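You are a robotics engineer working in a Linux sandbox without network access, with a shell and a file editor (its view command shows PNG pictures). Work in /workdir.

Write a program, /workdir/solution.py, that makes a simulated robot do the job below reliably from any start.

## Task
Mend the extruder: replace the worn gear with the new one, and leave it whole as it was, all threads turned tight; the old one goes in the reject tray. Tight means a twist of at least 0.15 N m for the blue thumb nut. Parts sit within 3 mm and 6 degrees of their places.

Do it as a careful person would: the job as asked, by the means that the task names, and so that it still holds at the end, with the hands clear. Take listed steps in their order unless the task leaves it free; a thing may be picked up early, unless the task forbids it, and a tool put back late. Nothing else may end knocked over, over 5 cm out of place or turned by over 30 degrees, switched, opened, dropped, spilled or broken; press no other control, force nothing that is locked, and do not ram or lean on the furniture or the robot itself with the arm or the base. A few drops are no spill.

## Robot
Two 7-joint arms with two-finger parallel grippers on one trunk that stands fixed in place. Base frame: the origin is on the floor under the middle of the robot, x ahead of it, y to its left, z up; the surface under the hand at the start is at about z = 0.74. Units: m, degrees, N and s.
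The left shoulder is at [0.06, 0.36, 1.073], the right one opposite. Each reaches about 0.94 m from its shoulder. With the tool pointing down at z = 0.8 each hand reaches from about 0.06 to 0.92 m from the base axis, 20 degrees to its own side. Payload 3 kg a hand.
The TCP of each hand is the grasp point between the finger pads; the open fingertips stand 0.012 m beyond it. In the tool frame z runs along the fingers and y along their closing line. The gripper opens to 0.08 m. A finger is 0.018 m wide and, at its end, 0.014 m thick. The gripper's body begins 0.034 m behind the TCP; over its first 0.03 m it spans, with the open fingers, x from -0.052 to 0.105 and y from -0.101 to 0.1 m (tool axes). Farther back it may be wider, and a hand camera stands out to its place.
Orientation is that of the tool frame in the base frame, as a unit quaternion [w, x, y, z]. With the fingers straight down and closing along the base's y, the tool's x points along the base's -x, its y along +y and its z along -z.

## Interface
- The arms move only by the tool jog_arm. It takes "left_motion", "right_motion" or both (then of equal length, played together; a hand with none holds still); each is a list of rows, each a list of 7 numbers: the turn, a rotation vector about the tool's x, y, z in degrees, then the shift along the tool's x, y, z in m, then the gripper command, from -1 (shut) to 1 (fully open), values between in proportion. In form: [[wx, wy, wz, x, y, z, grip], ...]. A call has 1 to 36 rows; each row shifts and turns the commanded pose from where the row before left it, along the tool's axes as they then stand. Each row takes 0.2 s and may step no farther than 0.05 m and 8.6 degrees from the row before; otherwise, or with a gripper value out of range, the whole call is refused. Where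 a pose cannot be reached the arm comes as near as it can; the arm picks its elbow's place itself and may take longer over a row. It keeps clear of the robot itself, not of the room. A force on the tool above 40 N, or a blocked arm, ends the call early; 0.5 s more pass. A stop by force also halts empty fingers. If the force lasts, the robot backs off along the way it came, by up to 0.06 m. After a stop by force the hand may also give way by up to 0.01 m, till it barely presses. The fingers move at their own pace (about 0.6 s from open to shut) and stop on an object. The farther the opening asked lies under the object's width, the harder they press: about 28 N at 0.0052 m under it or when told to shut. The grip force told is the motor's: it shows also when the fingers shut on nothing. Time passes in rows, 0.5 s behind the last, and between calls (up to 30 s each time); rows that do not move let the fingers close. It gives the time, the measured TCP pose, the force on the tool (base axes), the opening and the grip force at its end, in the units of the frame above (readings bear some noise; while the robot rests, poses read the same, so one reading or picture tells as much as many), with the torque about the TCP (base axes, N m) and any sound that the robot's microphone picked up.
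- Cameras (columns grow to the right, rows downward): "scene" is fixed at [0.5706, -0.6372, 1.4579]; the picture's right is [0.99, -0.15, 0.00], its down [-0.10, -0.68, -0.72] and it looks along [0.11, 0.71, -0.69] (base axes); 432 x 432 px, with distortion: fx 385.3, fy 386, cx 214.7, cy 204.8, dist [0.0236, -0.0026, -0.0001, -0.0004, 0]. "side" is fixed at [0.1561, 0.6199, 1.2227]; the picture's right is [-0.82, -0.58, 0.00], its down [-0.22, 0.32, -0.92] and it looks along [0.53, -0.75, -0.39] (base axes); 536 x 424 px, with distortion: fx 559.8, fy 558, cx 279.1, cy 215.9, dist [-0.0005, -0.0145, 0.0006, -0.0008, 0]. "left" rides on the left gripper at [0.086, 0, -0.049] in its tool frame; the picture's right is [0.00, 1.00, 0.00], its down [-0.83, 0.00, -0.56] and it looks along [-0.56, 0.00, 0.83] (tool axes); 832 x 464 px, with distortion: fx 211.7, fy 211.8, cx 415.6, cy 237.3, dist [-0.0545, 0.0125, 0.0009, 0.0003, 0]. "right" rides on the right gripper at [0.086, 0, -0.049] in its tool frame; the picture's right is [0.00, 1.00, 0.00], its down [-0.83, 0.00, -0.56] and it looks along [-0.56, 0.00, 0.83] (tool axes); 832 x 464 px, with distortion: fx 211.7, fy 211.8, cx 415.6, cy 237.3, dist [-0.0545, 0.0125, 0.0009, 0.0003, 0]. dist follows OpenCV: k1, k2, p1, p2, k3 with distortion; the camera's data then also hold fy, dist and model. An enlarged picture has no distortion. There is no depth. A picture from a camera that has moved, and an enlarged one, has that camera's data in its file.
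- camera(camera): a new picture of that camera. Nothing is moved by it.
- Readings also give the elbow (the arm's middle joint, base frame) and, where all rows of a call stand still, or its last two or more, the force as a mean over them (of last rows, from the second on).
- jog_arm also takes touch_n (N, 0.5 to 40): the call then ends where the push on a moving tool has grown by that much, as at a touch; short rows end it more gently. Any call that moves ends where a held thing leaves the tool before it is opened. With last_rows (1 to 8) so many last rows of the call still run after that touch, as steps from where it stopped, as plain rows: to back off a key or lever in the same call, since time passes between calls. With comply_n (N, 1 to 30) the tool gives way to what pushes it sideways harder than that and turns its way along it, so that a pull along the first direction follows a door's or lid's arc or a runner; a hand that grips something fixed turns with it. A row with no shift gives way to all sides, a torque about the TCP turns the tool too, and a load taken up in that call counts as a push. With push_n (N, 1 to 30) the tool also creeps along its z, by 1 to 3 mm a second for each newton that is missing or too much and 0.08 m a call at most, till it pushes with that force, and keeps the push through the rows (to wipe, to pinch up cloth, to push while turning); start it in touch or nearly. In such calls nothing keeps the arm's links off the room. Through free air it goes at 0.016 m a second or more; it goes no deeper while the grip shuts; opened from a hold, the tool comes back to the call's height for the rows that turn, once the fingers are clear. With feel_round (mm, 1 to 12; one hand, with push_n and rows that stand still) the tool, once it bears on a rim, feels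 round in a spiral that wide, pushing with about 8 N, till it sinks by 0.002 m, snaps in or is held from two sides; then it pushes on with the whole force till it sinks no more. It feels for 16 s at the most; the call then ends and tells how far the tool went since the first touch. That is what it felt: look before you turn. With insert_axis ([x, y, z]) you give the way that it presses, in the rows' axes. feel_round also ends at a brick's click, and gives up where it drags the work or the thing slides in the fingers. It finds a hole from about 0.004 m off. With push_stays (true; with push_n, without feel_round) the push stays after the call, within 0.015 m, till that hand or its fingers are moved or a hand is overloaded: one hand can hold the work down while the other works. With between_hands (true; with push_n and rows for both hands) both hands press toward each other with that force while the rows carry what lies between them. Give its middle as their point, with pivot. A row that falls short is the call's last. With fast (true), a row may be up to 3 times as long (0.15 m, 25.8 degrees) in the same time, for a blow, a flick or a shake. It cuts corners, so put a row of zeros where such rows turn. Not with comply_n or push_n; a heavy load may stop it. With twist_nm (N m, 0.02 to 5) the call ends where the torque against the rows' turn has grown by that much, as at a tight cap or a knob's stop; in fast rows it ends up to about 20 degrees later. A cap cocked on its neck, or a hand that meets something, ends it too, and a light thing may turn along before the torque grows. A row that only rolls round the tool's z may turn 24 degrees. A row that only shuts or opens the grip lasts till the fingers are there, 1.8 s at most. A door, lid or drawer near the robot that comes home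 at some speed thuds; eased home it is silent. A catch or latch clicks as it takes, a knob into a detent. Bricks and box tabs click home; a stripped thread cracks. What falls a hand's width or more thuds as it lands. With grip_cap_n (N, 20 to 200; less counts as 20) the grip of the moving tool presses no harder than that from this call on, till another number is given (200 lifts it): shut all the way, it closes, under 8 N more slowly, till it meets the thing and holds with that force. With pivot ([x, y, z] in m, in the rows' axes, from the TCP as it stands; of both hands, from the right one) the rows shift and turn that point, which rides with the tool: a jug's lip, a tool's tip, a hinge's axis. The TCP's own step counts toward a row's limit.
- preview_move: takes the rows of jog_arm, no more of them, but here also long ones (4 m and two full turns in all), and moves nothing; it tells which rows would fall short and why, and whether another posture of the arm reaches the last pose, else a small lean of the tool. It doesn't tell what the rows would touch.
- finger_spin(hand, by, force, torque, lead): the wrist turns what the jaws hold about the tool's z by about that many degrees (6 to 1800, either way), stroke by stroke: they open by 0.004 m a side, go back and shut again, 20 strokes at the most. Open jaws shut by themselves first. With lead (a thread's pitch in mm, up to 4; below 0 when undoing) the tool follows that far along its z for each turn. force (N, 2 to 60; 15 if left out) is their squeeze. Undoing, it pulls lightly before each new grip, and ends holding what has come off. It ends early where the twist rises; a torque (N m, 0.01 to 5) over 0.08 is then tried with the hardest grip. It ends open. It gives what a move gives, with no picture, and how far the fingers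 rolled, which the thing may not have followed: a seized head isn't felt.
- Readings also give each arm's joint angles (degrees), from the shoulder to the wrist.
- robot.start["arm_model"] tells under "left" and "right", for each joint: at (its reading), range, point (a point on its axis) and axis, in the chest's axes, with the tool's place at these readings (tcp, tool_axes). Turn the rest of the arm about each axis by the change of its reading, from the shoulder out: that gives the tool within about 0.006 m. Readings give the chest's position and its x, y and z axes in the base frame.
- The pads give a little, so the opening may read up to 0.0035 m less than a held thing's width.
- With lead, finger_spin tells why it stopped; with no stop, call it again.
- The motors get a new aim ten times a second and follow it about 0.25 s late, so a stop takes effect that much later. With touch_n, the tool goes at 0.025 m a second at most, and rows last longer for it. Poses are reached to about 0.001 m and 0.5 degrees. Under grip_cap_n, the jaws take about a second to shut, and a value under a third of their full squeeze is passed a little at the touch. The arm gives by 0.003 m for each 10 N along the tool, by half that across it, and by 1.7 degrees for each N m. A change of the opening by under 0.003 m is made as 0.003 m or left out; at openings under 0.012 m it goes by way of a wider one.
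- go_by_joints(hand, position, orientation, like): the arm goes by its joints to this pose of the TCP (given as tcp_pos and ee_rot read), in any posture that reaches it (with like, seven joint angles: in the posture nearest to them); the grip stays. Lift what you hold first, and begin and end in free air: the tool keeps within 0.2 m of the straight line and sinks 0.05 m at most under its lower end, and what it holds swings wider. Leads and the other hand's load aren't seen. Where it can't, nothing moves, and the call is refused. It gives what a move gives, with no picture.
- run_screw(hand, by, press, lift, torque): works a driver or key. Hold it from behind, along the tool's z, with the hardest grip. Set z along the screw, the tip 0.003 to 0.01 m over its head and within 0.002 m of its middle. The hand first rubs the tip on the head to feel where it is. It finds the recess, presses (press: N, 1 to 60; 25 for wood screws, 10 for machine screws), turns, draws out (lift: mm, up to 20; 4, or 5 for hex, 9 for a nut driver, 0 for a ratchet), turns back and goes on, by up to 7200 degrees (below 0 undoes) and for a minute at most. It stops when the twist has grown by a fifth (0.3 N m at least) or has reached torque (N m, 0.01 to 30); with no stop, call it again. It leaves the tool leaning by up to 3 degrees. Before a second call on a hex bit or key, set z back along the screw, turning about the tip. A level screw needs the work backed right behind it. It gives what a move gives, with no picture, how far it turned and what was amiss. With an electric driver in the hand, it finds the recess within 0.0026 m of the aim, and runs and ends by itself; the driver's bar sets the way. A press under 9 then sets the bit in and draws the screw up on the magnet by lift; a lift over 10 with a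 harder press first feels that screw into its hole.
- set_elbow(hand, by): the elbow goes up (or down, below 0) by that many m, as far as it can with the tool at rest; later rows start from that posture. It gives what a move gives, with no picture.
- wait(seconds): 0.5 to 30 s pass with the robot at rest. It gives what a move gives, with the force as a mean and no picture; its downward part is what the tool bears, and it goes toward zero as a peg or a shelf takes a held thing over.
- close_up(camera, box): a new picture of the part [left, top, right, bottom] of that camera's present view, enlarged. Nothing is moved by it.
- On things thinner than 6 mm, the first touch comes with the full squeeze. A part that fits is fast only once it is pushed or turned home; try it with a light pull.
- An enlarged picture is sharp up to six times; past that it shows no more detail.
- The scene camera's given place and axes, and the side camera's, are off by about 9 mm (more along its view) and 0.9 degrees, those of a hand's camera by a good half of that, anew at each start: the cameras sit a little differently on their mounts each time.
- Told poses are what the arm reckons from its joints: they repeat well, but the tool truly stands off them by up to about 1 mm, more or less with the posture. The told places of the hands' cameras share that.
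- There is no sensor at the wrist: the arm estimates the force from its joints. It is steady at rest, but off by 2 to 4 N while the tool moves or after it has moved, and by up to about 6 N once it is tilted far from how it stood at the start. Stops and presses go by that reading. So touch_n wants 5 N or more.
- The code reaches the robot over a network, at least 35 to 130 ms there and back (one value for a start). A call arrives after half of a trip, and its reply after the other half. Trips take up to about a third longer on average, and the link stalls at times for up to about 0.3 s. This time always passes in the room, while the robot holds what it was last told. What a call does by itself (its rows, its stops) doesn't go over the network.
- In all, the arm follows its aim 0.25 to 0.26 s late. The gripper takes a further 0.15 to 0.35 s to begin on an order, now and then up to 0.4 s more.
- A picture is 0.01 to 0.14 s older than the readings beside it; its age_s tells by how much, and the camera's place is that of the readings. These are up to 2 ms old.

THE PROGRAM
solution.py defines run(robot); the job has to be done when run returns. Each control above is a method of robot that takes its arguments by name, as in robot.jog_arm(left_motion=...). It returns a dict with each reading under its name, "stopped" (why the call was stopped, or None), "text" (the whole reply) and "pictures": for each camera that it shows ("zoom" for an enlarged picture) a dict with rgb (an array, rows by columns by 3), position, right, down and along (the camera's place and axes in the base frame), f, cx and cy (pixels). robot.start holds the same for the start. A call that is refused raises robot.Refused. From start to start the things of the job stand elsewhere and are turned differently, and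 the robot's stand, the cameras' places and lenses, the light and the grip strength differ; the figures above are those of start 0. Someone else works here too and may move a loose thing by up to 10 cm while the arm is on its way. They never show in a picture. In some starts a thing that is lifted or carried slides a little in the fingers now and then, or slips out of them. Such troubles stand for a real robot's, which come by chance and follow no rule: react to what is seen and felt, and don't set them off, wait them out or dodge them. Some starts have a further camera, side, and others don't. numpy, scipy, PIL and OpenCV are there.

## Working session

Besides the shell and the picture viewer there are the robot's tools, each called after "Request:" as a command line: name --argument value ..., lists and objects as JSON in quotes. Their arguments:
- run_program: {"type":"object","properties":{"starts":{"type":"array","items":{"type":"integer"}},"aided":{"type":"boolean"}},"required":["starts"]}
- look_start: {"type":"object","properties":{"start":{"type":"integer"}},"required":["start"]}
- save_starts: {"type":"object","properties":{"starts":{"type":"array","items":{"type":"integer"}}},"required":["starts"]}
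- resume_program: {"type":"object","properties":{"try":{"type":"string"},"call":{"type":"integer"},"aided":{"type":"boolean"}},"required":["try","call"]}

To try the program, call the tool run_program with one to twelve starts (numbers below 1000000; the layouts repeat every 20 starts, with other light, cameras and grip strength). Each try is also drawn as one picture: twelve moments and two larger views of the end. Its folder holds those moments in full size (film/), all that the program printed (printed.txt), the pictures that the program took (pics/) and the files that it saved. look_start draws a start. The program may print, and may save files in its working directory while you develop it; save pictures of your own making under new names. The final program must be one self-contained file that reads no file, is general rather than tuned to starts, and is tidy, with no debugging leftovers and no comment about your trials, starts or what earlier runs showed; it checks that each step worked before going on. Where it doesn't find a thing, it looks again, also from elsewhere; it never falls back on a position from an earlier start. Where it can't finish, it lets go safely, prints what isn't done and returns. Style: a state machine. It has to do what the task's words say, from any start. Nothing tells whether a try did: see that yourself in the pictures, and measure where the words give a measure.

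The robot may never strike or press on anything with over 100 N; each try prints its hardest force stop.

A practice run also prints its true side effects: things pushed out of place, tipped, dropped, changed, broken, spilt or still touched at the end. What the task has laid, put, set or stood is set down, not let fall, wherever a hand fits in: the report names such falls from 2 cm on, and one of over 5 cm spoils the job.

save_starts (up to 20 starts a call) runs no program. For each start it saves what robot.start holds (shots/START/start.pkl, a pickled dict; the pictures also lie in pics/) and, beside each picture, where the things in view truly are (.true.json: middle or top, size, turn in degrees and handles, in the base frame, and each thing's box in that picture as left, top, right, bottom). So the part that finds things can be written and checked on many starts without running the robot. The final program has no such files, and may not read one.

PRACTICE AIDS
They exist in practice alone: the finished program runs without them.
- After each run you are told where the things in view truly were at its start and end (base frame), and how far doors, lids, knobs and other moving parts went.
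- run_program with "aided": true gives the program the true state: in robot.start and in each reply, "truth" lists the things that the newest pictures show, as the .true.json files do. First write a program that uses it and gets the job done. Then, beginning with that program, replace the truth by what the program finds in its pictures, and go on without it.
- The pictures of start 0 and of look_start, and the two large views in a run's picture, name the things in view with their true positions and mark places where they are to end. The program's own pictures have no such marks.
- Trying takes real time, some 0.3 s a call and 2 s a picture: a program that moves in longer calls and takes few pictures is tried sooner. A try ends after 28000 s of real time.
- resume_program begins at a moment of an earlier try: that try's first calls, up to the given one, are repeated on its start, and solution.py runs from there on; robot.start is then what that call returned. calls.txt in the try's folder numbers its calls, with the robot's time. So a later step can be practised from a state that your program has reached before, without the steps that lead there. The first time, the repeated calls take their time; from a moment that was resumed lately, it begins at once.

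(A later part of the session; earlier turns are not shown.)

```bash
cd /workdir && sed -n 1,340p src/4_job.py
```

```text
# ---------------------------------------------------------------- the job

class State(Enum):
    SURVEY = auto()    # find the extruder, the board, the tray and the new gear
    NEXT = auto()      # choose the next move and the hand for it
    TAKE_OFF = auto()  # take a part off the extruder
    PICK_UP = auto()   # take up a loose part
    SEARCH = auto()    # look for a part that is not where it was
    PARK = auto()      # set the held part down on the board
    REJECT = auto()    # set the held part down in the tray
    FIT = auto()       # put the held part on its pin and make it fast
    RECOVER = auto()   # get clear after a mishap
    INSPECT = auto()   # look the finished work over
    LEAVE = auto()     # let go and take the hands away
    END = auto()


# Heights of the TCP over the board.
CARRYING, VIEWING, OVERVIEW, RESTING = 0.14, 0.155, 0.21, 0.35
HOVER = 0.045  # the hand stops this far over a grip to look

LEAD = 1 * MM / 360  # of the studs' thread, for each degree
FLUTE = 30
STROKE = 240
STROKE_YAWS = (-190, 50)
TIGHT = 0.15
ATTEMPTS = 8
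GOOD = 0.6  # the support from which an outline counts as seen


class Job:
    def __init__(self, robot):
        self.robot = robot
        self.bench = bench = Bench()
        self.left = Hand(robot, 'left', (-200, 70), -90)
        self.right = Hand(robot, 'right', (-170, 100), 90)
        self.hand = self.left
        over_gear = bench.fitted[1:]
        self.moves = [(part, State.PARK) for part in reversed(over_gear)] + [(bench.worn_gear, State.REJECT)]
        self.moves += [(part, State.FIT) for part in [bench.new_gear] + over_gear]
        self.attempts = 0
        self.problem = None

    @property
    def part(self):
        return self.moves[0][0]

    @property
    def goal(self):
        return self.moves[0][1]

    def run(self):
        handlers = {state: getattr(self, state.name.lower()) for state in State if state is not State.END}
        state = State.SURVEY
        while state is not State.END:
            try:
                state = handlers[state]()
            except Mishap as mishap:
                print(f'{state.name}: {mishap}')
                self.problem, self.attempts = mishap, self.attempts + 1
                state = State.RECOVER if self.attempts < ATTEMPTS else State.LEAVE
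            except GiveUp as reason:
                self.problem, state = reason, State.LEAVE

    # ------------------------------------------------------------ states

    def survey(self):
        bench, hand = self.bench, self.left
        self.rest(self.right)
        for x, y in ((0.54, 0.05), (0.44, 0.05), (0.54, 0.25), (0.54, -0.1)):
            self.travel(upright((x, y, bench.level + RESTING), 0))
            view = hand.look()
            if self.recognise_extruder(view):
                break
        else:
            raise GiveUp('the extruder was not found')
        self.find_board(view)
        self.find_tray(view, bench.board.pose, 0.36)
        views = [self.look_down_on(bench.extruder.pose[:3, 3] + [x, y, 0]) for x, y in ((0, 0.18), (0, 0.28))]
        for view in views:
            if not bench.new_gear.known:
                self.spot(view, bench.new_gear)
        for view in views:
            bench.note_clutter(view)
        return State.NEXT

    def next(self):
        if not self.moves:
            return State.INSPECT
        hand = self.right if self.goal is State.REJECT else self.left
        if hand is not self.hand:
            self.rest(self.hand)
            self.hand = hand
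        if hand.contorted:
            self.rest(hand)
            hand.straighten()
        if not hand.calibrated and not self.calibrate():
            raise Mishap(f'the {hand.side} camera does not show the extruder')
        if not self.part.known:
            return State.SEARCH
        return State.TAKE_OFF if self.part.carrier is self.bench.extruder else State.PICK_UP

    def take_off(self):
        part, hand = self.part, self.hand
        self.travel(self.station(), part.clear_opening)
        self.find_extruder()
        if not self.see_on_pin(part):
            part.lose()
            raise Mishap(f'the {part.name} is not on the extruder')
        hold = raised(self.aligned(part.pose, part), part.hold)
        self.travel(self.above(hold))
        self.close_on(part, hold)
        if part.fixing == 'thread':
            self.unscrew(part)
        elif part.fixing == 'push fit':
            self.pull_off(part)
        self.take(part)
        self.lift()
        return self.goal

    def pick_up(self):
        part, hand, bench = self.part, self.hand, self.bench
        for _ in range(3):
            hold = self.plan_grip(part)
            hover = raised(hold, HOVER)
            if apart(hand.pose, hover) > 0.015 or abs(wrap(heading(hand.pose) - heading(hover))) > 10:
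                self.travel(self.above(hover), part.clear_opening)
                hand.approach(hover)
            if not self.see_loose(part):
                part.lose()
                raise Mishap(f'the {part.name} is not where it was')
            hold = self.plan_grip(part)
            if apart(hand.pose, raised(hold, HOVER)) < 0.015 and abs(wrap(heading(hand.pose) - heading(hold))) < 10:
                break
        else:
            raise Mishap(f'the {part.name} does not stay put')
        self.close_on(part, hold)
        self.take(part)
        self.lift()
        return self.goal

    def search(self):
        part, bench = self.part, self.bench
        last = part.pose[:3, 3] if part.pose[2, 3] else bench.extruder.pose[:3, 3] + [0, 0.2, 0]
        self.travel(self.station(), Hand.WIDE_OPEN)
        self.find_extruder()
        if self.see_on_pin(part):
            return State.NEXT
        places = sorted(apply(bench.board.pose, grid(steps(0.3, 0.15), [0])), key=lambda p: np.linalg.norm(p - last))
        for turn in (0, 90, -90):
            for place in [last] + places:
                if self.spot(self.look_down_on(place, turn), part):
                    return State.NEXT
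        raise GiveUp(f'the {part.name} was not found')

    def park(self):
        part, hand, bench = self.hand.load, self.hand, self.bench
        self.check_grip(part)
        for _ in range(5):
            place = bench.parking_place(part, hand)
            if place is None:
                raise GiveUp(f'there is no bare place for the {part.name}')
            hold = place @ inverse(part.local)
            if part.round:
                self.travel(self.above(hold))
                hand.approach(raised(hold, HOVER))
            else:
                self.travel(pose((-0.085, 0, 0)) @ self.above(hold))
            bench.note_clutter(hand.look(apply(place, part.shape.corners), 0.045))
            if bench.fits_at(part, place, 0.003):
                break
        else:
            raise Mishap(f'the places for the {part.name} are taken')
        if not part.round:
            self.travel(self.above(hold))
        self.set_down(part, place)
        return self.finish_move() if self.goal is State.PARK else State.NEXT

    def reject(self):
        part, hand, bench = self.part, self.hand, self.bench
        self.check_grip(part)
        last = bench.tray.pose if bench.tray.known else pose((0, -0.2, 0)) @ bench.extruder.pose
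        for offset in ((0, 0), (0, -0.08), (-0.08, 0), (0, 0.1)):
            self.travel(upright(last[:3, 3] + [*offset, OVERVIEW], hand.home_yaw))
            if self.find_tray(hand.look(), last, 0.15):
                break
        else:
            raise GiveUp('the tray was not found')
        place = self.place_in_tray(part)
        self.travel(self.above(place @ inverse(part.local)))
        hand.approach(raised(place @ inverse(part.local), HOVER + 0.015))
        if not self.find_tray(hand.look(), bench.tray.pose, 0) or apart(self.place_in_tray(part), place) > 0.01:
            raise Mishap('the tray is not where it was')
        self.set_down(part, place)
        return self.finish_move()

    def fit(self):
        part, hand, bench = self.part, self.hand, self.bench
        self.travel(self.station() if part.round else pose((-0.06, 0, 0)) @ self.above(self.station()))
        self.find_extruder()
        self.check_grip(part)
        if tilt(part.local) > (3 if part.fixing == 'thread' else 6) or np.hypot(*part.local[:2, 3]) > 3 * MM \
                or not -4 * MM < part.local[2, 3] + part.hold < 1.2 * MM:
            print(f'FIT: the {part.name} sits badly in the fingers and is taken up anew')
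            self.attempts += 1
            return State.PARK if self.attempts < ATTEMPTS else State.LEAVE
        self.travel(self.above(self.hold_on_pin(part, 0)))
        start = self.hold_on_pin(part, part.entry + 3 * MM)
        hand.approach(start)
        hand.reach(start)
        if part.fixing == 'thread':
            self.start_thread(part)
            self.tighten(part)
        else:
            self.slide_on(part)
        if part.fixing == 'push fit':
            self.press_home(part)
        self.let_go(part, bench.extruder)
        self.travel(self.station())
        self.find_extruder()
        if not self.see_on_pin(part) or not self.is_seated(part):
            raise Mishap(f'the {part.name} is not in its place')
        return self.finish_move()

    def recover(self):
        hand = self.hand
        if hand.load:
            self.lift()
            return self.goal if self.attempts % 2 else State.PARK
        hand.grip(max(hand.asked, hand.opening + 0.012))
        self.rise(self.bench.level + VIEWING)
        self.robot.wait(seconds=1)
        return State.NEXT if self.bench.board.known else State.SURVEY

    def inspect(self):
        bench = self.bench
        self.travel(self.station(), Hand.WIDE_OPEN)
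        self.find_extruder()
        for part in (bench.cover, *bench.nuts, bench.wheel):
            if not self.see_on_pin(part) or not self.is_seated(part):
                raise GiveUp(f'the {part.name} is not in its place')
        self.problem = None
        return State.LEAVE

    def leave(self):
        for hand in (self.hand, self.left, self.right):
            self.hand = hand
            try:
                if hand.load:
                    self.put_away(hand.load)
                hand.grip(max(hand.asked, hand.opening + 0.012))
                self.rest(hand)
            except Mishap as mishap:
                print(f'LEAVE: {mishap}')
        if self.problem is None:
            print('Done: the new gear is in, the extruder is whole and the worn gear is in the reject tray.')
        else:
            left = ', '.join(f'{goal.name.lower()} the {part.name}' for part, goal in self.moves)
            print(f'Not done: {self.problem}. Still to do: {left or "mend that"}.')
        return State.END

    def finish_move(self):
        self.moves.pop(0)
        self.attempts = 0
        return State.NEXT

    # ------------------------------------------------------------ getting about

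    def above(self, at):
        """The same pose at the height for carrying."""
        return raised(at, self.bench.level + CARRYING - at[2, 3])

    def station(self, turn=0):
        """The pose over the shaft from which the hand sees the whole extruder."""
        at = self.bench.extruder.pose
        return upright(at[:3, 3] + [0, 0, VIEWING], wrap(heading(at), self.hand.home_yaw, 180) + turn)

    def aligned(self, at, part):
        """The upright pose that the part's outline shares with this one and that is nearest to its usual one."""
        usual = heading(self.station()) + heading(part.seat)
        return upright(at[:3, 3], wrap(heading(at), usual, part.period))

    def hold_on_pin(self, part, height):
        """The hand's pose that puts the held part this far over its seat."""
        seat = self.aligned(self.bench.extruder.pose @ part.seat, part)
        local = part.local if part.fixing != 'thread' else pose(part.local[:3, 3])
        return raised(seat, height) @ inverse(local)

    def rise(self, height):
        hand = self.hand
        if hand.position[2] < height - 3 * MM:
            hand.go(raised(hand.pose, height - hand.position[2]), 0.012)

    def travel(self, target, opening=None):
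        """Go to a high pose without passing under it or under the height for carrying."""
        hand = self.hand
        self.rise(min(target[2, 3], self.bench.level + CARRYING))
        if opening:
            hand.asked = opening
        hand.go(target)

    def rest(self, hand):
        working, self.hand = self.hand, hand
        height = self.bench.level + RESTING
        self.rise(height - 0.1)
        self.travel(upright((0.45, -0.4 * np.sign(hand.home_yaw), height), heading(hand.pose)))
        self.hand = working

    def look_down_on(self, point, turn=0):
        """A wide picture from over a point, or from as near to that as the board's far edge allows."""
        at = upright((*point[:2], self.bench.level + OVERVIEW), self.hand.home_yaw)
        at = at @ upright((0, 0, 0), turn * np.sign(-self.hand.home_yaw)) @ pose((0.02, 0, 0))
        self.travel(pose((-self.bench.overhang(at), 0, 0)) @ at, Hand.WIDE_OPEN)
        return self.hand.look(apply(pose((*point[:2], self.bench.level)), grid([-0.11, 0.11], [-0.11, 0.11])), 0)

    # ------------------------------------------------------------ seeing

    def recognise_extruder(self, view):
        """Look for the wheel, then for the rest of the extruder under it, and confirm that from close by."""
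        bench = self.bench
        ahead = pose((*(view.hand_pose[:2, 3] + [0.08, 0]), bench.level + bench.wheel.seat[2, 3]))
        near = steps(6 * MM, 3 * MM)
        guesses = [search(view, bench.assembly_members(),
                          [upright((*wheel[:2, 3], bench.level), yaw) for yaw in range(-180, 0, 10)],
                          grid(near, near), 4 * MM)[0]
                   for _, wheel in search_around(view, WHEEL, [ahead], 0.3, 3 * MM)[:5]]
        score, guess = max(guesses, key=lambda item: item[0])
        if score < 0.5:
            return False
        bench.extruder.put(guess)
        bench.extruder.known = self.calibrate()
        return bench.extruder.known

    def calibrate(self):
        """Find the camera's true place on the hand from the fingers and from the extruder seen from three sides."""
        hand, bench = self.hand, self.bench
        members = bench.assembly_members()
        self.travel(self.station(), Hand.WIDE_OPEN)
```

```bash
cd /workdir && sed -n 341,700p src/4_job.py
```

```text
        own = hand.look(apply(hand.pose, hand_outline(0.08).points), 0.02)
        around = steps(16 * MM, 2 * MM)
        _, fingers = search(own, [(own.fingers, np.eye(4))], [own.hand_pose], grid(around, around, around), 2 * MM)[0]
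        hand.mount = inverse(fingers) @ own.camera
        views = [hand.look(bench.extruder.corners(), 0.025)]
        starts = [bench.extruder.pose @ upright((0, 0, z), yaw) for z in steps(0.015, 0.005) for yaw in steps(9, 3)]
        around = steps(0.021, 3 * MM)
        bench.extruder.put(search(views[0], members, starts, grid(around, around), 3 * MM)[0][1])

        def layout(x):
            mount, at = nudged(hand.mount, x[:6]), nudged(bench.extruder.pose, x[6:])
            placed = [(shape, at @ local) for shape, local in members]
            return [own.arrange(own.fingers, own.hand_pose, [], own.hand_pose @ mount)] + [
                view.arrange(*item, [p for p in placed if p is not item], view.hand_pose @ mount)
                for view in views for item in placed]

        for turn in (0, -90, 90) if hand is self.left else (0, -60, -120):
            if turn:
                self.travel(self.station(turn))
                views.append(hand.look(bench.extruder.corners()))
            x, supports = adjust(layout, [4 * MM] * 3 + [0.7] * 3 + [4 * MM] * 3 + [0, 0, 3], 3.5 * MM)
            hand.mount = nudged(hand.mount, x[:6])
            bench.extruder.put(nudged(bench.extruder.pose, x[6:]))
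        hand.calibrated = min(supports[0], np.mean(supports[1:])) > GOOD
        return hand.calibrated

    def find_board(self, view):
        bench = self.bench
        around = steps(0.1, 4 * MM)
        starts = [bench.extruder.pose @ upright((0, 0, 0), yaw) for yaw in steps(9, 1.5)]
        _, guess = search(view, [(BOARD, np.eye(4))], starts, grid(around, around), 4 * MM)[0]
        bench.board.put(refine([view], BOARD, guess, bench.placed(), [5 * MM, 5 * MM, 0, 0, 0, 2], 6 * MM)[0])

    def find_tray(self, view, near, radius):
        bench = self.bench
        starts = [upright((*near[:2, 3], bench.level), yaw) for yaw in range(0, 180, 12)]
        others = bench.placed(bench.tray, *[part for part in bench.parts if self.is_in_tray(part)])
        guesses = [at for _, at in search_around(view, TRAY, starts, radius, 5 * MM)
                   if EXTRUDER.distance(apply(inverse(bench.extruder.pose), at[None, :3, 3]))[0] > 0.03]
        fits = [refine([view], TRAY, at, others, [5 * MM, 5 * MM, 0, 0, 0, 10], 6 * MM) for at in guesses[:4]]
        at, support = max(fits, key=lambda item: item[1], default=(None, 0))
        if support > 0.45:
            bench.tray.put(at)
        return support > 0.45

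    def find_extruder(self):
        """Bring the extruder's pose up to date: it stands loose on the board."""
        hand, bench = self.hand, self.bench
        extruder, others = bench.extruder, bench.placed(*bench.assembly())
        for shift, turn in ((0.005, 4), (0.03, 24), (0.12, 24)):
            view = hand.look(extruder.corners(), shift)
            pitch = min(shift / 4, 4 * MM)
            starts = [extruder.pose @ upright((0, 0, 0), yaw) for yaw in steps(turn, 2 if turn < 10 else 4)]
            around = steps(shift, pitch)
            _, guess = search(view, bench.assembly_members(), starts, grid(around, around), pitch, others)[0]
            on_it = [(part.shape, guess @ part.local) for part in bench.assembly()[1:]]
            at, support = refine([view], EXTRUDER, guess, others + on_it, [2 * MM, 2 * MM, 0.3 * MM, 0, 0, 2])
            if support > GOOD:
                extruder.put(at)
                return
        raise Mishap('the extruder is not where it was')

    def see_on_pin(self, part):
        """Whether the part is on its pin, at whatever height; if so, note where."""
        bench = self.bench
        seat = bench.extruder.pose @ part.seat
        others = bench.placed(part)
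        view = self.hand.look(np.concatenate([apply(raised(seat, z), part.shape.corners) for z in (0, part.entry)]), 0.005)
        heights = np.arange(-1 * MM, part.entry + 1 * MM, 1 * MM)
        guesses = search(view, [(part.shape, np.eye(4))], [raised(seat, z) for z in heights], np.zeros((1, 3)), 1.5 * MM, others)
        spread = [0.4 * MM, 0.4 * MM, 2 * MM, 1, 1, 0 if part.round else 1]
        at, support = max((refine([view], part.shape, guess, others, spread, 1.5 * MM) for guess in (seat, guesses[0][1])),
                          key=lambda item: item[1])
        if support > GOOD:
            part.put(at, bench.extruder)
        return support > GOOD

    def is_seated(self, part):
        return apart(part.local, part.seat) < (1.8 if part.round else 2.5) * MM and tilt(part.local) < 3

    def is_in_tray(self, part):
        x, y, z = apply(inverse(self.bench.tray.pose), part.pose[:3, 3])
        return self.bench.tray.known and part.carrier is None and abs(x) < 0.045 and abs(y) < 0.035 and z < 0.02

    def see_loose(self, part):
        """Whether a loose part is still about where it was; if so, note where, and what is round it."""
        bench = self.bench
        view = self.hand.look(part.corners(), 0.022)
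        others = bench.placed(part, *([bench.tray] if self.is_in_tray(part) else []))
        around = steps(0.012, 1.2 * MM)
        starts = [part.pose @ upright((0, 0, 0), yaw) for yaw in ([0] if part.round else steps(6, 2))]
        _, guess = search(view, [(part.shape, np.eye(4))], starts, grid(around, around), 1.2 * MM, others)[0]
        at, support = refine([view], part.shape, guess, others, [2 * MM, 2 * MM, 0.3 * MM, 0, 0, 0 if part.round else 2])
        if support > GOOD:
            part.put(at)
            bench.note_clutter(view)
        return support > GOOD

    def spot(self, view, part):
        """Look for a loose part anywhere in a view, and confirm it in an enlarged one."""
        bench, hand = self.bench, self.hand
        yaws = [0] if part.round else range(0, 180, 6)
        starts = [upright((*view.hand_pose[:2, 3], bench.level + part.height / 2), hand.home_yaw + heading(part.seat) + yaw)
                  for yaw in yaws]
        others = bench.placed(part)
        guesses = [at for score, at in search_around(view, part.shape, starts, 0.15, 2 * MM)[:12]
                   if score > 0.35 and all(gap(part.shape, at, *other) > -3 * MM for other in others)]
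        for guess in guesses[:3]:
            close = hand.look(apply(guess, part.shape.corners))
            at, support = refine([close], part.shape, guess, others, [3 * MM, 3 * MM, 1 * MM, 0, 0, 0 if part.round else 4])
            if support > GOOD:
                part.put(at)
                return True
        return False

    def check_grip(self, part):
        """Measure how the part sits in the fingers."""
        hand = self.hand
        view = hand.look(part.corners(), 0.008)
        starts = [part.pose @ pose(turn=(0, angle, 0)) for angle in steps(18, 3)]
        spread = [2 * MM, 0.3 * MM, 1.5 * MM, 0.7, 3, 0 if part.round else 1]
        at, support = refine([view], part.shape, part.pose, [], spread, 1.5 * MM)
        for way in ((0.55, 0, 0.85), (0, 0, 1), (1, 0, 0)):  # across the line of sight, down, sideways
            shifts = np.outer(steps(9 * MM, 0.5 * MM), hand.pose[:3, :3] @ way)
            _, guess = search(view, [(part.shape, np.eye(4))], starts, shifts, 1 * MM)[0]
            slid, slid_support = refine([view], part.shape, guess, [], spread, 1.5 * MM)
            if slid_support > support + 0.1:
                at, support = slid, slid_support
        if support < 0.45:
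            raise Mishap(f'the {part.name} is not to be made out in the fingers')
        part.put(at, hand)

    # ------------------------------------------------------------ handling

    def plan_grip(self, part):
        """The way to hold a loose part that is nearest to the usual one and keeps the hand clear of other things."""
        hand, bench = self.hand, self.bench
        usual = self.aligned(part.pose, part)
        skipped = [part] + ([bench.tray] if self.is_in_tray(part) else [])
        options = []
        for turn in np.arange(-180, 180, part.period):
            hold = raised(usual @ upright((0, 0, 0), turn), part.hold)
            if hand.can_turn_to(heading(hold)):
                room = bench.clearance(hold, part.clear_opening, *skipped)
                clutter = bench.cluttered[bench.under_fingers(hold, part.clear_opening, 0.002)].sum()
                cost = abs(turn) + 30 * min(clutter, 10) + 1e4 * max(0, bench.overhang(hold) - 0.025) + 4e4 * max(0, 0.005 - room)
                if room > 0:
                    options.append((cost, hold))
        if not options:
            raise GiveUp(f'the {part.name} lies where the hand does not fit')
        return min(options, key=lambda option: option[0])[1]

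    def close_on(self, part, hold):
        hand = self.hand
        over = raised(hold, 0.02 + part.entry * (part.carrier is self.bench.extruder) * 0.5)
        hand.approach(over)
        hand.reach(over, 0.6 * MM)
        hand.approach(hold)
        hand.reach(hold, 0.5 * MM)
        hand.close_on(part)

    def take(self, part):
        """From now on the part rides with the hand."""
        hand = self.hand
        local = inverse(hand.pose) @ part.pose
        part.carrier, part.local = hand, pose((local[0, 3], 0, local[2, 3]))
        hand.load = part

    def lift(self):
        """Lift the held part to the height for carrying, without dragging along what it may hang on."""
        hand = self.hand
        if hand.position[2] < self.bench.level + CARRYING - 3 * MM and hand.feel(self.above(hand.pose), 9):
            part = hand.load
            self.let_go(part, None)
            part.lose()
            raise Mishap(f'the {part.name} is stuck')

    def let_go(self, part, carrier):
        hand = self.hand
        if hand.load:
            part.put(part.pose, carrier)
        hand.load = None
        hand.grip(part.clear_opening)

    def set_down(self, part, place):
        """Lower the part till it stands at the place, let go, and see that it stays there."""
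        hand = self.hand
        hold = place @ inverse(part.local)
        hand.approach(raised(hold, 5 * MM))
        if not hand.feel(raised(hold, -8 * MM), 5, hand.CREEP) or hand.position[2] > hold[2, 3] + 3 * MM:
            raise Mishap(f'the {part.name} did not come to stand')
        self.let_go(part, None)
        part.put(place)
        self.rise(hold[2, 3] + HOVER)
        if not self.see_loose(part):
            part.lose()
            raise Mishap(f'the {part.name} is not where it was set down')

    def place_in_tray(self, part):
        return upright(self.bench.tray.pose[:3, 3] + [0, 0, TRAY_FLOOR + part.height / 2], self.hand.home_yaw)

    def put_away(self, part):
        """Set the held part down on a bare place or, for want of one, on whatever is under it."""
        hand, bench = self.hand, self.bench
        place = bench.parking_place(part, hand)
        if place is not None:
            self.lift()
            self.travel(self.above(place))
        hand.feel(raised(hand.pose, TABLE - hand.position[2]), 6, hand.CREEP)
        self.let_go(part, None)

    def height_over_seat(self, part):
        return part.pose[2, 3] - (self.bench.extruder.pose @ part.seat)[2, 3]

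    def comes_up(self, distance):
        """Pull lightly. Tells whether the hand follows; if it does not, ease off again."""
        hand = self.hand
        before = hand.position[2]
        hand.shift(distance)
        if hand.position[2] - before > 0.6 * distance:
            return True
        hand.shift(-distance)
        return False

    def pull_off(self, part):
        hand = self.hand
        before = hand.position[2]
        hand.shift(0.014)
        if hand.position[2] - before < 0.011:
            raise Mishap(f'the {part.name} does not come off')
        part.put(raised(part.pose, hand.position[2] - before), self.bench.extruder)

    def regrip_nut(self, part, yaw):
        """Open, turn back to a yaw with the TCP over the nut, and shut again."""
        hand = self.hand
        hand.asked = part.width + 0.011
        hand.play([hand.row()] + hand.rolling(yaw - hand.yaw))
        hand.reach(upright(raised(part.pose, part.hold)[:3, 3], yaw), 1 * MM, 1.5)
        hand.close_on(part)

    def turn_nut(self, part, angle, **options):
        """Turn the held nut along its thread. Tells whether the twist stopped it."""
        hand, before = self.hand, self.hand.yaw
        height = self.height_over_seat(part)
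        climb = np.clip(height + angle * LEAD, 0, part.entry) - height
        stopped = hand.play(hand.rolling(angle, climb), **options)
        part.put(raised(part.pose, climb * (hand.yaw - before) / angle), self.bench.extruder)
        if not hand.holds(part):
            raise Mishap(f'the fingers slipped off the {part.name}')
        return stopped

    def unscrew(self, part):
        first = wrap(heading(self.station()), STROKE_YAWS[0], FLUTE)
        for _ in range(13):
            self.regrip_nut(part, first)
            self.turn_nut(part, STROKE)
            if self.height_over_seat(part) > part.entry - 1.5 * MM and self.comes_up(3 * MM):
                part.put(raised(part.pose, 3 * MM), self.bench.extruder)
                return
        raise Mishap(f'the {part.name} does not come off')

    def slide_on(self, part):
        """Lower the part over its pin, feeling round for the hole where it bears on the pin's top."""
        hand = self.hand
        slow = 10 * MM if part.fixing else 5 * MM
        for tries_left in (2, 1, 0):
            height = self.height_over_seat(part)
            if height < slow + 1 * MM or not hand.feel(raised(hand.pose, slow - height)):
                hand.feel(raised(hand.pose, -5 * MM - self.height_over_seat(part)), 6, hand.CREEP)
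            if self.height_over_seat(part) < 7.5 * MM:
                return
            if tries_left:
                down = -(hand.pose @ TOOL)[2, :3]
                hand.play([hand.row()] * 4, push_n=10, feel_round=4, insert_axis=[float(v) for v in down])
        raise Mishap(f'the {part.name} does not go on its pin')

    def press_home(self, part):
        hand = self.hand
        snapped = False
        for _ in range(10):
            hand.shift(-2 * MM)
            snapped = snapped or hand.heard('snap')
            if hand.push > 30 or snapped and hand.push > 18:
                break
        for _ in range(10):
            if hand.push < 3:
                break
            hand.shift(2 * MM)
        hand.load = None
        part.put(self.bench.extruder.pose @ part.seat, self.bench.extruder)
        if self.comes_up(2.5 * MM):
            self.take(part)
            raise Mishap(f'the {part.name} does not hold')

    def start_thread(self, part):
        """Set the nut on its stud, turn it a little, and try with a pull that the thread has caught."""
        hand, extruder = self.hand, self.bench.extruder
        touched = hand.feel(raised(hand.pose, -10 * MM), 5, hand.CREEP)
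        if not touched or abs(self.height_over_seat(part) - part.entry) > 2.5 * MM:
            raise Mishap(f'the {part.name} does not sit on its stud')
        hand.play(hand.rolling(-STROKE / 2, -STROKE / 2 * LEAD, (*part.local[:2, 3], 0)))
        if self.comes_up(4.5 * MM):
            raise Mishap(f'the thread of the {part.name} did not catch')
        hand.load = None
        part.put(raised(extruder.pose @ part.seat, part.entry - STROKE / 2 * LEAD), extruder)

    def tighten(self, part):
        """Run the nut down in long strokes, then turn it on in small steps till the twist has risen.

        Single readings of the twist are rough, so their mean is compared with that of the freely running nut.
        """
        hand = self.hand
        first = wrap(heading(self.station()), STROKE_YAWS[1], FLUTE)
        free = [hand.twist]
        for _ in range(12):
            self.regrip_nut(part, first)
            stroke = min(STROKE, FLUTE * (int(self.height_over_seat(part) / LEAD / FLUTE) - 3))
            if stroke > 0 and not self.turn_nut(part, -stroke, twist_nm=0.35):
                free.append(hand.twist)
                continue
            twists = []
            while hand.yaw > first - STROKE:
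                self.turn_nut(part, -4)
                (free if stroke <= 0 and self.height_over_seat(part) > 50 * LEAD else twists).append(hand.twist)
                if len(twists) >= 10 and np.mean(twists[-10:]) - np.mean(free) >= TIGHT:
                    return
        raise Mishap(f'the {part.name} does not come tight')


def run(robot):
    Job(robot).run()
```

```bash
cd /workdir && cat src/9_debug.py src/x_drop2.py ds.py rp.py
```

```text
# ======== development recorder (not part of the final program)
import pickle as _pickle, sys as _sys, traceback as _tb
_LOG = []
_TXT = open('log.txt', 'w')


def _note(*a):
    _TXT.write(' '.join(str(x) for x in a) + '\n'); _TXT.flush()


class _Recorder:
    def __init__(s, robot):
        s._r, s.start, s.Refused, s.n, s.truth, s.t = robot, robot.start, robot.Refused, 0, robot.start.get('truth'), 0
        _LOG.append(('start', {}, s._strip(robot.start)))

    def _strip(s, r):
        d = dict(r)
        d['pictures'] = {k: {kk: (cv2.imencode('.png', vv)[1] if kk == 'rgb' else vv) for kk, vv in v.items()} for k, v in r.get('pictures', {}).items()}
        return d

    def __getattr__(s, name):
        def call(**k):
            s.n += 1
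            r = getattr(s._r, name)(**k)
            s.truth = r.get('truth', s.truth); s.t = r.get('time_s', s.t)
            _LOG.append((name, k, s._strip(r)))
            who = [f.name for f in _tb.extract_stack()[:-1] if f.name not in ('run', 'play', 'call', '<module>', 'wrapped')][-3:]
            h = 'left' if 'left_motion' in k or k.get('camera', k.get('hand')) == 'left' else 'right'
            if h + '_tcp_pos' in r:
                q = np.array(r[h + '_ee_rot']); m = np.eye(4); m[:3, :3] = Rotation.from_quat(np.roll(q, -1)).as_matrix()
                heard = [l for l in r['text'].split('\n') if l.startswith('heard') or 'fell short' in l or 'hardest' in l and r['stopped'] and 'limit' in r['stopped']]
                _note(f'#{s.n} {s.t:.0f}s', '/'.join(who), h[0], np.round(np.array(r[h + '_tcp_pos']) * 1e3, 1).tolist(), 'y%.1f' % heading(m @ TOOL), 'j7', r[h + '_joint angles'][6],
                      'F', r[h + '_wrist_force'], 'Mz', r[h + '_moment'][2], 'op', r[h + '_opening'], r[h + '_finger_force'], (r['stopped'] or '').split(':', 1)[-1][:60], *heard)
            else:
                _note(f'#{s.n}', '/'.join(who), name, k.get('box'))
            return r
        return call


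_TN = {'worn gear': 'worn gear', 'new gear': 'new gear', 'bearing': 'ball bearing', 'cover': 'extruder cover', 'thumb nut': 'blue thumb nut',
       'feed wheel': 'feed wheel', 'extruder': 'extruder body', 'tray': 'reject tray'}


def _err(job, thing):
    c = [t for t in job.robot.truth or [] if t['name'] == _TN[thing.name]]
    if not c or not thing.known:
        return f'{thing.name} at {np.round(thing.pose[:3, 3] * 1e3, 1)} known {thing.known} truth {[(t["centre"], t["tilt"]) for t in c]}'
    t = min(c, key=lambda t: np.linalg.norm(np.array(t['centre']) - thing.pose[:3, 3]))
    e = (thing.pose[:3, 3] - np.array(t['centre'])) * 1e3
    if thing.name in ('extruder', 'tray'):
        e[2] = (thing.pose[2, 3] - 0.748) * 1e3
    return f'{thing.name} err {np.round(e, 1)} yaw {heading(thing.pose):.1f}/{t["yaw"]} tilt {tilt(thing.pose):.1f}/{t["tilt"]} at {t["centre"]}'


_SNAPS = []


def _things(j):
    b = j.bench
    return [b.extruder, b.tray, b.board] + b.parts


def _snap(j):
    T = _things(j); H = [j.left, j.right]; A = T + H
    ix = lambda o: None if o is None else [i for i, a in enumerate(A) if a is o][0]
    plain = lambda o: {k: v for k, v in vars(o).items() if k not in ('shape', 'carrier', 'robot', 'load', 'reading', 'cells', 'bare', 'cluttered') and isinstance(v, (np.ndarray, int, float, bool, str, tuple, np.floating, np.bool_))}
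    import copy
    return copy.deepcopy(dict(things=[(ix(t.carrier), plain(t)) for t in T],
                hands=[(ix(h.load), {k: v for k, v in h.reading.items() if k not in ('pictures', 'truth', 'arm_model')}, plain(h)) for h in H],
                hand=ix(j.hand), moves=[(ix(p), g.name) for p, g in j.moves], job=plain(j), bench=plain(j.bench),
                bare=np.packbits(j.bench.bare), cluttered=np.packbits(j.bench.cluttered)))


def _restore(j, s):
    T = _things(j); H = [j.left, j.right]; A = T + H
    ob = lambda i: None if i is None else A[i]
    for t, (c, d) in zip(T, s['things']):
        t.carrier = ob(c); t.local = d['local'].copy(); t.known = d['known']
        for k, v in d.items():
            if k not in ('width', 'height', 'hold', 'pin_top', 'seat', 'period', 'round', 'clear_opening', 'entry', 'local'): setattr(t, k, v)
    for h, (l, r, d) in zip(H, s['hands']):
        h.load, h.reading = ob(l), r
        for k, v in d.items():
            if k not in ('yaws', 'home_yaw'): setattr(h, k, v.copy() if isinstance(v, np.ndarray) else v)
    j.hand = ob(s['hand']); j.moves = [(ob(p), State[g]) for p, g in s['moves']]
    vars(j).update(s['job']); vars(j.bench).update(s['bench'])
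    n = j.bench.bare.size
    j.bench.bare = np.unpackbits(s['bare'])[:n].reshape(j.bench.bare.shape).astype(bool)
    j.bench.cluttered = np.unpackbits(s['cluttered'])[:n].reshape(j.bench.bare.shape).astype(bool)


def _wrap(name, show):
    inner = getattr(Job, name)
    def wrapped(self, *a, **k):
        T = _things(self)
        _SNAPS.append((self.robot.n, name, [[i for i, t in enumerate(T) if t is x][0] for x in a if isinstance(x, Thing)], _snap(self)))
        if show is None:
            _note('==', name, self.moves[0][0].name if self.moves else '', 'attempts', self.attempts)
        try:
            out = inner(self, *a, **k)
        except (Mishap, GiveUp) as e:
            _note('!!', name, type(e).__name__, e)
            raise
        if show:
            _note('  >', name, out, show(self, *a))
        return out
    setattr(Job, name, wrapped)


for _s in State:
    if _s not in (State.END, State.NEXT):
        _wrap(_s.name.lower(), None)
_wrap('find_extruder', lambda j, *a: _err(j, j.bench.extruder))
_wrap('calibrate', lambda j, *a: _err(j, j.bench.extruder) + f' mount {np.round(j.hand.mount[:3, 3] * 1e3, 1)}')
_wrap('find_tray', lambda j, *a: _err(j, j.bench.tray))
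_wrap('see_on_pin', lambda j, p: _err(j, p) + f' seat {np.round((p.local[:3, 3] - p.seat[:3, 3]) * 1e3, 1)}')
_wrap('see_loose', lambda j, p: _err(j, p))
_wrap('spot', lambda j, v, p: _err(j, p))
_wrap('check_grip', lambda j, p: _err(j, p) + f' local {np.round(p.local[:3, 3] * 1e3 + [0, 0, p.hold * 1e3], 1)} {np.round(turn_of(p.local), 1)}')
_adjust = adjust


def adjust(*a):
    x, s = _adjust(*a)
    _note('     sup', np.round(s, 2).tolist())
    return x, s


def run(robot):
    rec = _Recorder(robot)
    try:
        Job(rec).run()
    except Exception:
        _note(_tb.format_exc()); print(_tb.format_exc()[-700:])
    finally:
        _note('END', [(t['name'], t.get('centre'), t.get('yaw'), t.get('tilt')) for t in rec.truth or []])
        _pickle.dump(_LOG, open('calls.pkl', 'wb')); _pickle.dump(_SNAPS, open('snaps.pkl', 'wb'))


# ======== staged drops in odd attitudes, with pictures
_rng = None
_seen = []
def _drop(self):
    global _rng
    hand, part, bench = self.hand, self.hand.load, self.bench
    if _rng is None: _rng = np.random.default_rng(int(self.robot.start['left_tcp_pos'][0] * 1e4) + 1)
    side = np.sign(-hand.home_yaw)
    E = bench.extruder.pose[:3, 3]
    self.check_grip(part)
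    lean = _rng.uniform(55, 100) if part.round else _rng.uniform(0, 60)
    spot = E + [_rng.uniform(-0.05, 0.06), side * _rng.uniform(0.11, 0.24) if side > 0 else -0.095, 0]
    high = upright(spot + [0, 0, 0.25], hand.home_yaw)
    self.travel(high)
    turn = pose(turn=(0, -lean, 0))
    hand.go(high @ turn)
    at = high @ turn
    low = apply(at, hand_bulk(0.08).corners)[:, 2].min()
    hand.approach(raised(at, bench.level + 0.03 - low))
    hand.load = None; part.lose()
    hand.grip(part.width + 0.02)
    self.robot.wait(seconds=1.5)
    hand.go(at); hand.go(high)
    part.put(pose(spot)); part.known = False
    _SNAPS.append((self.robot.n, 'dropped', [_things(self).index(part)], _snap(self)))
    self.look_down_on(spot)
    hand.look()
    c = [t for t in self.robot.truth if t['name'] == _TN[part.name] and not (t['centre'][2] > 0.838 and t['tilt'] < 3)]
    c = [t for t in c if not any(np.linalg.norm(np.array(t['centre']) - q) < 0.004 for q in _seen)] or c
    print(part.name[:9], '#%d' % self.robot.n, 'lean %d' % lean, [(np.round((np.array(t['centre']) - E) * 1e3).astype(int).tolist(), t['tilt']) for t in c])
    if c and c[0]['centre'][2] > 0.7:
        p = np.array(c[0]['centre']); _seen.append(p)
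        box = p + grid([-0.02, 0.02], [-0.02, 0.02]) * (1 if part.round else 3)
        hand.look(box)
        for t in (90, 0):
            at = upright((*p[:2], bench.level + VIEWING), hand.home_yaw + side * t) @ pose((0.02, 0, 0))
            self.travel(pose((-bench.overhang(at), 0, 0)) @ at)
            hand.look(box)
    self.moves.pop(0)
    if part is bench.worn_gear:
        self.moves[:] = [(bench.new_gear, State.PARK), (bench.new_gear, State.FIT)]
    return State.NEXT if self.moves[0][1] is not State.FIT else State.END
Job.park = Job.reject = _drop
Job.recover = lambda self: State.END
Job.leave = lambda self: State.END
Hand.contorted = property(lambda s: abs(s.read('joint angles')[2]) > 20)
# dataset of staged drops: list of dicts(run, n, part index, truth centre, tilt)
from rp import *
import re
def dataset():
    out=[]
    for d in sorted(glob.glob('/workdir/runs/016_*')):
        run=os.path.basename(d); S=[s for s in snaps(run) if s[1]=='dropped']
        P=[l for l in open(d+'/printed.txt') if ' lean ' in l]
        for s,l in zip(S,P):
            c=eval(l[l.index('['):])
            if not c or c[0][0][2]<-20: continue
            n=int(re.search(r'#(\d+)',l).group(1))
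            E=s[3]['things'][0][1]['local'][:3,3]
            out.append(dict(run=run,snap=s,n=n,name=l[:9].split(' #')[0].strip(),centre=np.array(c[0][0])*1e-3+E,tilt=c[0][1]))
    return out
def views_of(e):
    """job, part, {call number: view} for the pictures after the drop"""
    j,(part,)=job_at(e['run'],e['snap']); L=calls(e['run']); V=[]
    for n in range(e['snap'][0]+1,min(len(L),e['n']+6)):
        r=L[n][2]
        if L[n][0]=='close_up':
            if L[n][1]['camera']!=j.hand.side: break
            V.append(View(dec(r)['pictures']['zoom'],j.hand))
        elif 'left_tcp_pos' in r: j.hand.reading=r
    return j,part,V[:5]
def crop(v,p,r=0.022,size=200):
    s=apply(inverse(v.camera),p); c=v.pixels(s); h=r*v.f/s[2]
    M=np.array([[size/2/h,0,size/2-c[0]*size/2/h],[0,size/2/h,size/2-c[1]*size/2/h]])
    return cv2.warpAffine((255*(v.rgb/255)**0.8).astype(np.uint8),M,(size,size),flags=cv2.INTER_CUBIC)[::-1,::-1]
# offline replay helpers: load(run) ; job_at(run, n, name)
import os,sys,pickle,glob,time
os.makedirs('/tmp/rp',exist_ok=True); os.chdir('/tmp/rp')
exec(''.join(open(f).read() for f in sorted(glob.glob('/workdir/src/[1-49]_*.py'))))
os.chdir('/workdir')
from PIL import Image, ImageDraw
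np.set_printoptions(precision=2,suppress=True,linewidth=200)
_C={}
def rdir(run): return glob.glob(f'/workdir/runs/*{run}')[-1] if not os.path.isdir(f'/workdir/runs/{run}') else f'/workdir/runs/{run}'
def calls(run):
    if run not in _C: _C.clear(); _C[run]=pickle.load(open(rdir(run)+'/calls.pkl','rb'))
    return _C[run]
def snaps(run): return pickle.load(open(rdir(run)+'/snaps.pkl','rb'))
def dec(r):
    r=dict(r); r['pictures']={k:{kk:(cv2.imdecode(vv,1) if kk=='rgb' else vv) for kk,vv in v.items()} for k,v in r['pictures'].items()}; return r
class Diverged(BaseException): pass
class Fake:
    Refused=ValueError
    def __init__(s,run,n=0):
        s.L=calls(run); s.n=n; s.start=dec(s.L[0][2]); s.truth=None
        for c in s.L[:n+1]: s.truth=c[2].get('truth',s.truth)
    def __getattr__(s,name):
        def call(**k):
            s.n+=1
            if s.n>=len(s.L) or s.L[s.n][0]!=name: raise Diverged(f'{s.n} {name}')
            r=dec(s.L[s.n][2]); s.truth=r.get('truth',s.truth); return r
        return call
def job_at(run,snap):
    j=Job(Fake(run,snap[0])); _restore(j,snap[3]); return j,[_things(j)[i] for i in snap[2]]
def find(run,n,name=None):
    c=[s for s in snaps(run) if s[0]<=n and (name is None or s[1]==name)]; return c[-1]
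def overlay(view,items,zoom=1,flip=True):
    img=(255*(view.rgb/255)**0.8).astype(np.uint8)
    if zoom!=1: img=cv2.resize(img,None,fx=zoom,fy=zoom,interpolation=cv2.INTER_CUBIC)
    for it in items:
        _,shape,seen,bl=view.arrange(*it)
        m=Match(view,shape,seen,bl,0.001)
        px=view.pixels(apply(seen,m.points))
        ok=(abs(m.misses(seen))<0.5*MM+0.7*m.scale)&(m.clarity>0.5)
        for p,o in zip(px,ok):
            cv2.circle(img,tuple(np.round(((p+0.5)*zoom-0.5)*16).astype(int)),24,(0,255,0) if o else (255,0,255),-1,cv2.LINE_AA,4)
    return img[::-1,::-1] if flip else img
def sheet(ims,out='/workdir/my/a.png',cols=2,tags=None,width=None):
    if width: ims=[cv2.resize(np.ascontiguousarray(i),None,fx=width/i.shape[1],fy=width/i.shape[1],interpolation=cv2.INTER_AREA) for i in ims]
    w=max(i.shape[1] for i in ims);h=max(i.shape[0] for i in ims)
    W=Image.new('RGB',(w*cols,h*((len(ims)+cols-1)//cols)))
    for k,i in enumerate(ims):
        W.paste(Image.fromarray(np.ascontiguousarray(i)),(k%cols*w,k//cols*h))
        if tags: ImageDraw.Draw(W).text((k%cols*w+3,k//cols*h+3),str(tags[k]),fill=(255,255,0))
    W.save(out)
def pic(run,n):
    return list(dec(calls(run)[n][2])['pictures'].values())[0]['rgb'][::-1,::-1]
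```

```bash
cd /workdir && cat v3.py; echo ------; cat v2.py | head -60; echo -----; cat lg.sh tr.py u4.py; ls runs | tail -30; du -sh runs; df -h /workdir | tail -1
```

```text
from ds import *
import rp; rp.adjust=rp._adjust
def ripple(view, at, radius, height):
    eye = apply(inverse(at), view.camera[:3,3])
    angles = np.arctan2(eye[1], eye[0]) + np.radians(steps(60, 1.5))
    ring = np.column_stack([radius*np.cos(angles), radius*np.sin(angles), height+0*angles])
    levels = np.log(sample(view.soft(0.75), view.pixels(apply(inverse(view.camera) @ at, ring))[None]).sum(axis=2)+30)[0]
    return np.median(abs(levels[10:] - 2*levels[5:-5] + levels[:-10]))
for e in dataset():
    if e['name']!='new gear': continue
    j,part,V=views_of(e)
    for v in V[2:5]:
        A=[upright(e['centre'],w)@pose(turn=(90 if e['tilt']==90 else 0,0,0)) for w in (range(0,360,15) if e['tilt']==90 else [0])]
        g=search(v,[(part.shape,np.eye(4))],A,grid(*[steps(3*MM,1*MM)]*2),1*MM)[0][1]
        at,s=refine([v],part.shape,g,[],[2*MM,2*MM,0.3*MM,0,0,8])
        print(e['run'],e['tilt'],'s %.2f'%s,[round(float(ripple(v,at,9.2*MM,z*MM)),3) for z in (-4,4)])
for d in sorted(glob.glob('runs/015_*')):
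    run=os.path.basename(d)
    for s in snaps(run):
        if s[1] in('spot','see_loose') and s[2]==[9]:
            j,(part,)=job_at(run,s); L=calls(run)
            if L[s[0]+1][0]!='close_up': continue
            v=View(dec(L[s[0]+1][2])['pictures']['zoom'],j.hand)
            t=[t for t in L[s[0]+1][2]['truth'] if t['name']=='new gear']
            if not t: continue
            g=search(v,[(part.shape,np.eye(4))],[pose(t[0]['centre'])],grid(*[steps(3*MM,1*MM)]*2),1*MM)[0][1]
            at,sup=refine([v],part.shape,g,[],[2*MM,2*MM,0.3*MM,0,0,0])
            d_=v.camera[:3,3]-at[:3,3]
            print(run,s[1],'elev %.0f s %.2f'%(np.degrees(np.arcsin(unit(d_)[2])),sup),[round(float(ripple(v,at,9.2*MM,z*MM)),3) for z in (-4,4)])
------
from ds import *
import sys
import rp; rp.adjust=rp._adjust
def lying(part, tilts, pitch):
    out=[]
    for t in tilts:
        ways=[0] if part.round and t%180==0 else np.arange(0,360 if t%180 else 180,pitch)
        out+=[upright((0,0,0),w)@pose(turn=(t,0,0)) for w in ways]
    return out
def resting(shape,att,point):
    return pose(point-[0,0,apply(att,shape.corners)[:,2].min()])@att
FLIP=pose(turn=(180,0,0))
D=dataset()
out=[]
for e in D[int(sys.argv[1])::2]:
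    j,part,V=views_of(e); t0=time.time()
    if len(V)<5: continue
    sym=part.name in('bearing','cover')
    v=V[2]; others=j.bench.placed(part); shape=part.shape
    # stage 1 stand-in: on the ray through the truth, at board level, 2 mm off
    eye=v.camera[:3,3]; zc=j.bench.level+part.height/2+0.002
    c=eye+(e['centre']-eye)*(zc-eye[2])/(e['centre'][2]-eye[2])+[0.002,-0.002,0]
    if part.round: A=lying(part,(0,30,90) if sym else (0,30,90,150,180),30)
    else:
        a=search(v,[(shape,np.eye(4))],[pose(c)@a for a in lying(part,(0,),6)],grid(*[steps(7*MM,2.5*MM)]*2),2.5*MM)[0][1]
        c=a[:3,3]; A=[upright((0,0,0),heading(a)+y)@pose(turn=(r,p,0)) for y in steps(3,3) for r in steps(30,15) for p in steps(10,10)]
    around=steps(6*MM,1.2*MM)
    G=[at for s,at in search(v,[(shape,np.eye(4))],[pose(c)@a for a in A],grid(around,around),1.2*MM,others)[:5]]
    if not sym: G+=[g@FLIP for g in G[:2]]
    F=[refine([v],shape,g,others,[3*MM]*3+[8]*3) for g in G]
    s1=max(s for _,s in F)
    R=[]
    for at,s in F:
        ray=unit(at[:3,3]-eye)
        g=search(V[3],[(shape,np.eye(4))],[at],np.outer(steps(0.03,1*MM),ray),1.5*MM,others)[0][1]
        g,_=refine([v,V[3]],shape,g,others,[3*MM]*3+[8]*3)
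        R.append(refine([v,V[3]],shape,g,others,[3*MM]*3+[8]*3,1.5*MM))
    R.sort(key=lambda r:-r[1]); at,s=R[0]
    rival=[r[1] for r in R if r[0][:3,2]@at[:3,2]<0.8]
    tt=min(e['tilt'],180-e['tilt']) if sym else e['tilt']
    print(e['name'],e['tilt'],e['run'][4:],'tilt %.0f'%tilt(at),'err',np.round((at[:3,3]-e['centre'])*1e3,1),'s1 %.2f s %.2f'%(s1,s),'rival',np.round(rival[:1],2),'%.1fs'%(time.time()-t0),'BAD' if abs(tilt(at)-tt)>8 or np.linalg.norm(at[:3,3]-e['centre'])>0.003 else '',flush=True)
-----
#!/bin/bash
# lg.sh run from to : log lines between call numbers
awk -v a=$2 -v b=$3 '/^#/{n=substr($1,2)+0} n>=a&&n<=b' /workdir/runs/*$1/log.txt | sed -e 's/_run_code\///' -e 's/  */ /g' -e 's/(the readings.*//' -e 's/the force on the tool changed by as much as was asked.*/TOUCH/' -e 's/the torque.*/TWIST/' | cut -c1-${4:-175}
import sys,pickle,glob,numpy as np
run,a,b=sys.argv[1],int(sys.argv[2]),int(sys.argv[3]); names=sys.argv[4].split(',')
d=glob.glob('/workdir/runs/*'+run)[-1]
L=pickle.load(open(d+'/calls.pkl','rb'))
T={int(l.split()[0][1:]):l.split() for l in open(d+'/log.txt') if l[0]=='#'}
for n in range(a,b+1):
    name,k,r=L[n]
    h='right' if 'right_motion' in k else 'left'
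    if h+'_tcp_pos' not in r: continue
    p=np.array(r[h+'_tcp_pos'])
    o=[]
    for nm in names:
        c=[t for t in r.get('truth',[]) if nm in t['name'] and 'centre' in t]
        if c:
            t=min(c,key=lambda t:np.linalg.norm(np.array(t['centre'])-p)); o.append('%s %s y%d t%d'%(nm,(np.array(t['centre'])*1e3).astype(int).tolist(),t['yaw'],t['tilt']))
    y=[w for w in T[n] if w[0]=='y'][0]
    print(n,T[n][2].split('/')[-1],np.round(p*1e3,1).tolist(),y,'F',r[h+'_wrist_force'],'%.2f'%r[h+'_moment'][2],'op%.1f'%(r[h+'_opening']*1e3),*o)
# final nut angles: forward angle from first touch (mod 360), per nut; 126 = 0.15 Nm
import pickle,glob,sys,numpy as np
for d in sorted(glob.glob('runs/'+sys.argv[1]+'_*')):
    L=pickle.load(open(d+'/calls.pkl','rb'))
    T={int(l.split()[0][1:]):l.split() for l in open(d+'/log.txt') if l[0]=='#'}
    out=[];cur=None
    for n in range(1,len(L)):
        w=T[n][2] if len(T[n])>2 else ''; r=L[n][2]
        if 'left_moment' not in r or not ('start_thread' in w or 'tighten' in w or 'regrip_nut' in w or 'turn_nut' in w) or 'unscrew' in w: continue
        c=[t for t in r.get('truth',[]) if 'nut' in t['name']]; p=np.array(r['left_tcp_pos'])
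        b=[t for t in r.get('truth',[]) if 'body' in t['name'] ] or [t for t in r.get('truth',[]) if 'cover' in t['name'] ]
        if not c or not b: continue
        t=min(c,key=lambda t:np.linalg.norm(np.array(t['centre'])-p)); y=t['yaw']-b[0]['yaw']
        if w.endswith('start_thread/feel'): cur=dict(y0=y,n=n,k=0); out.append(cur)
        if cur is not None and 'tighten' in w: cur['a']=(cur['y0']-y)%360; cur['z']=t['centre'][2]; cur['k']+= w.endswith('turn_nut'); cur['f']=r['left_finger_force']
    print(d[5:],[(o['n'],round(o['y0']),round(o.get('a',-1)),o.get('z'),o['k'],o.get('f')) for o in out])
014_start16
014_start2
014_start4
014_start6
014_start8
014_start9
015_start18
015_start19
015_start21
015_start24
015_start26
015_start31
015_start32
015_start34
015_start35
015_start36
015_start38
015_start39
016_start0
016_start1
016_start11
016_start12
016_start14
016_start15
016_start16
016_start2
016_start4
016_start6
016_start8
016_start9
4.1G	runs
/dev/vda        252G  5.6G   76G   7% /
```

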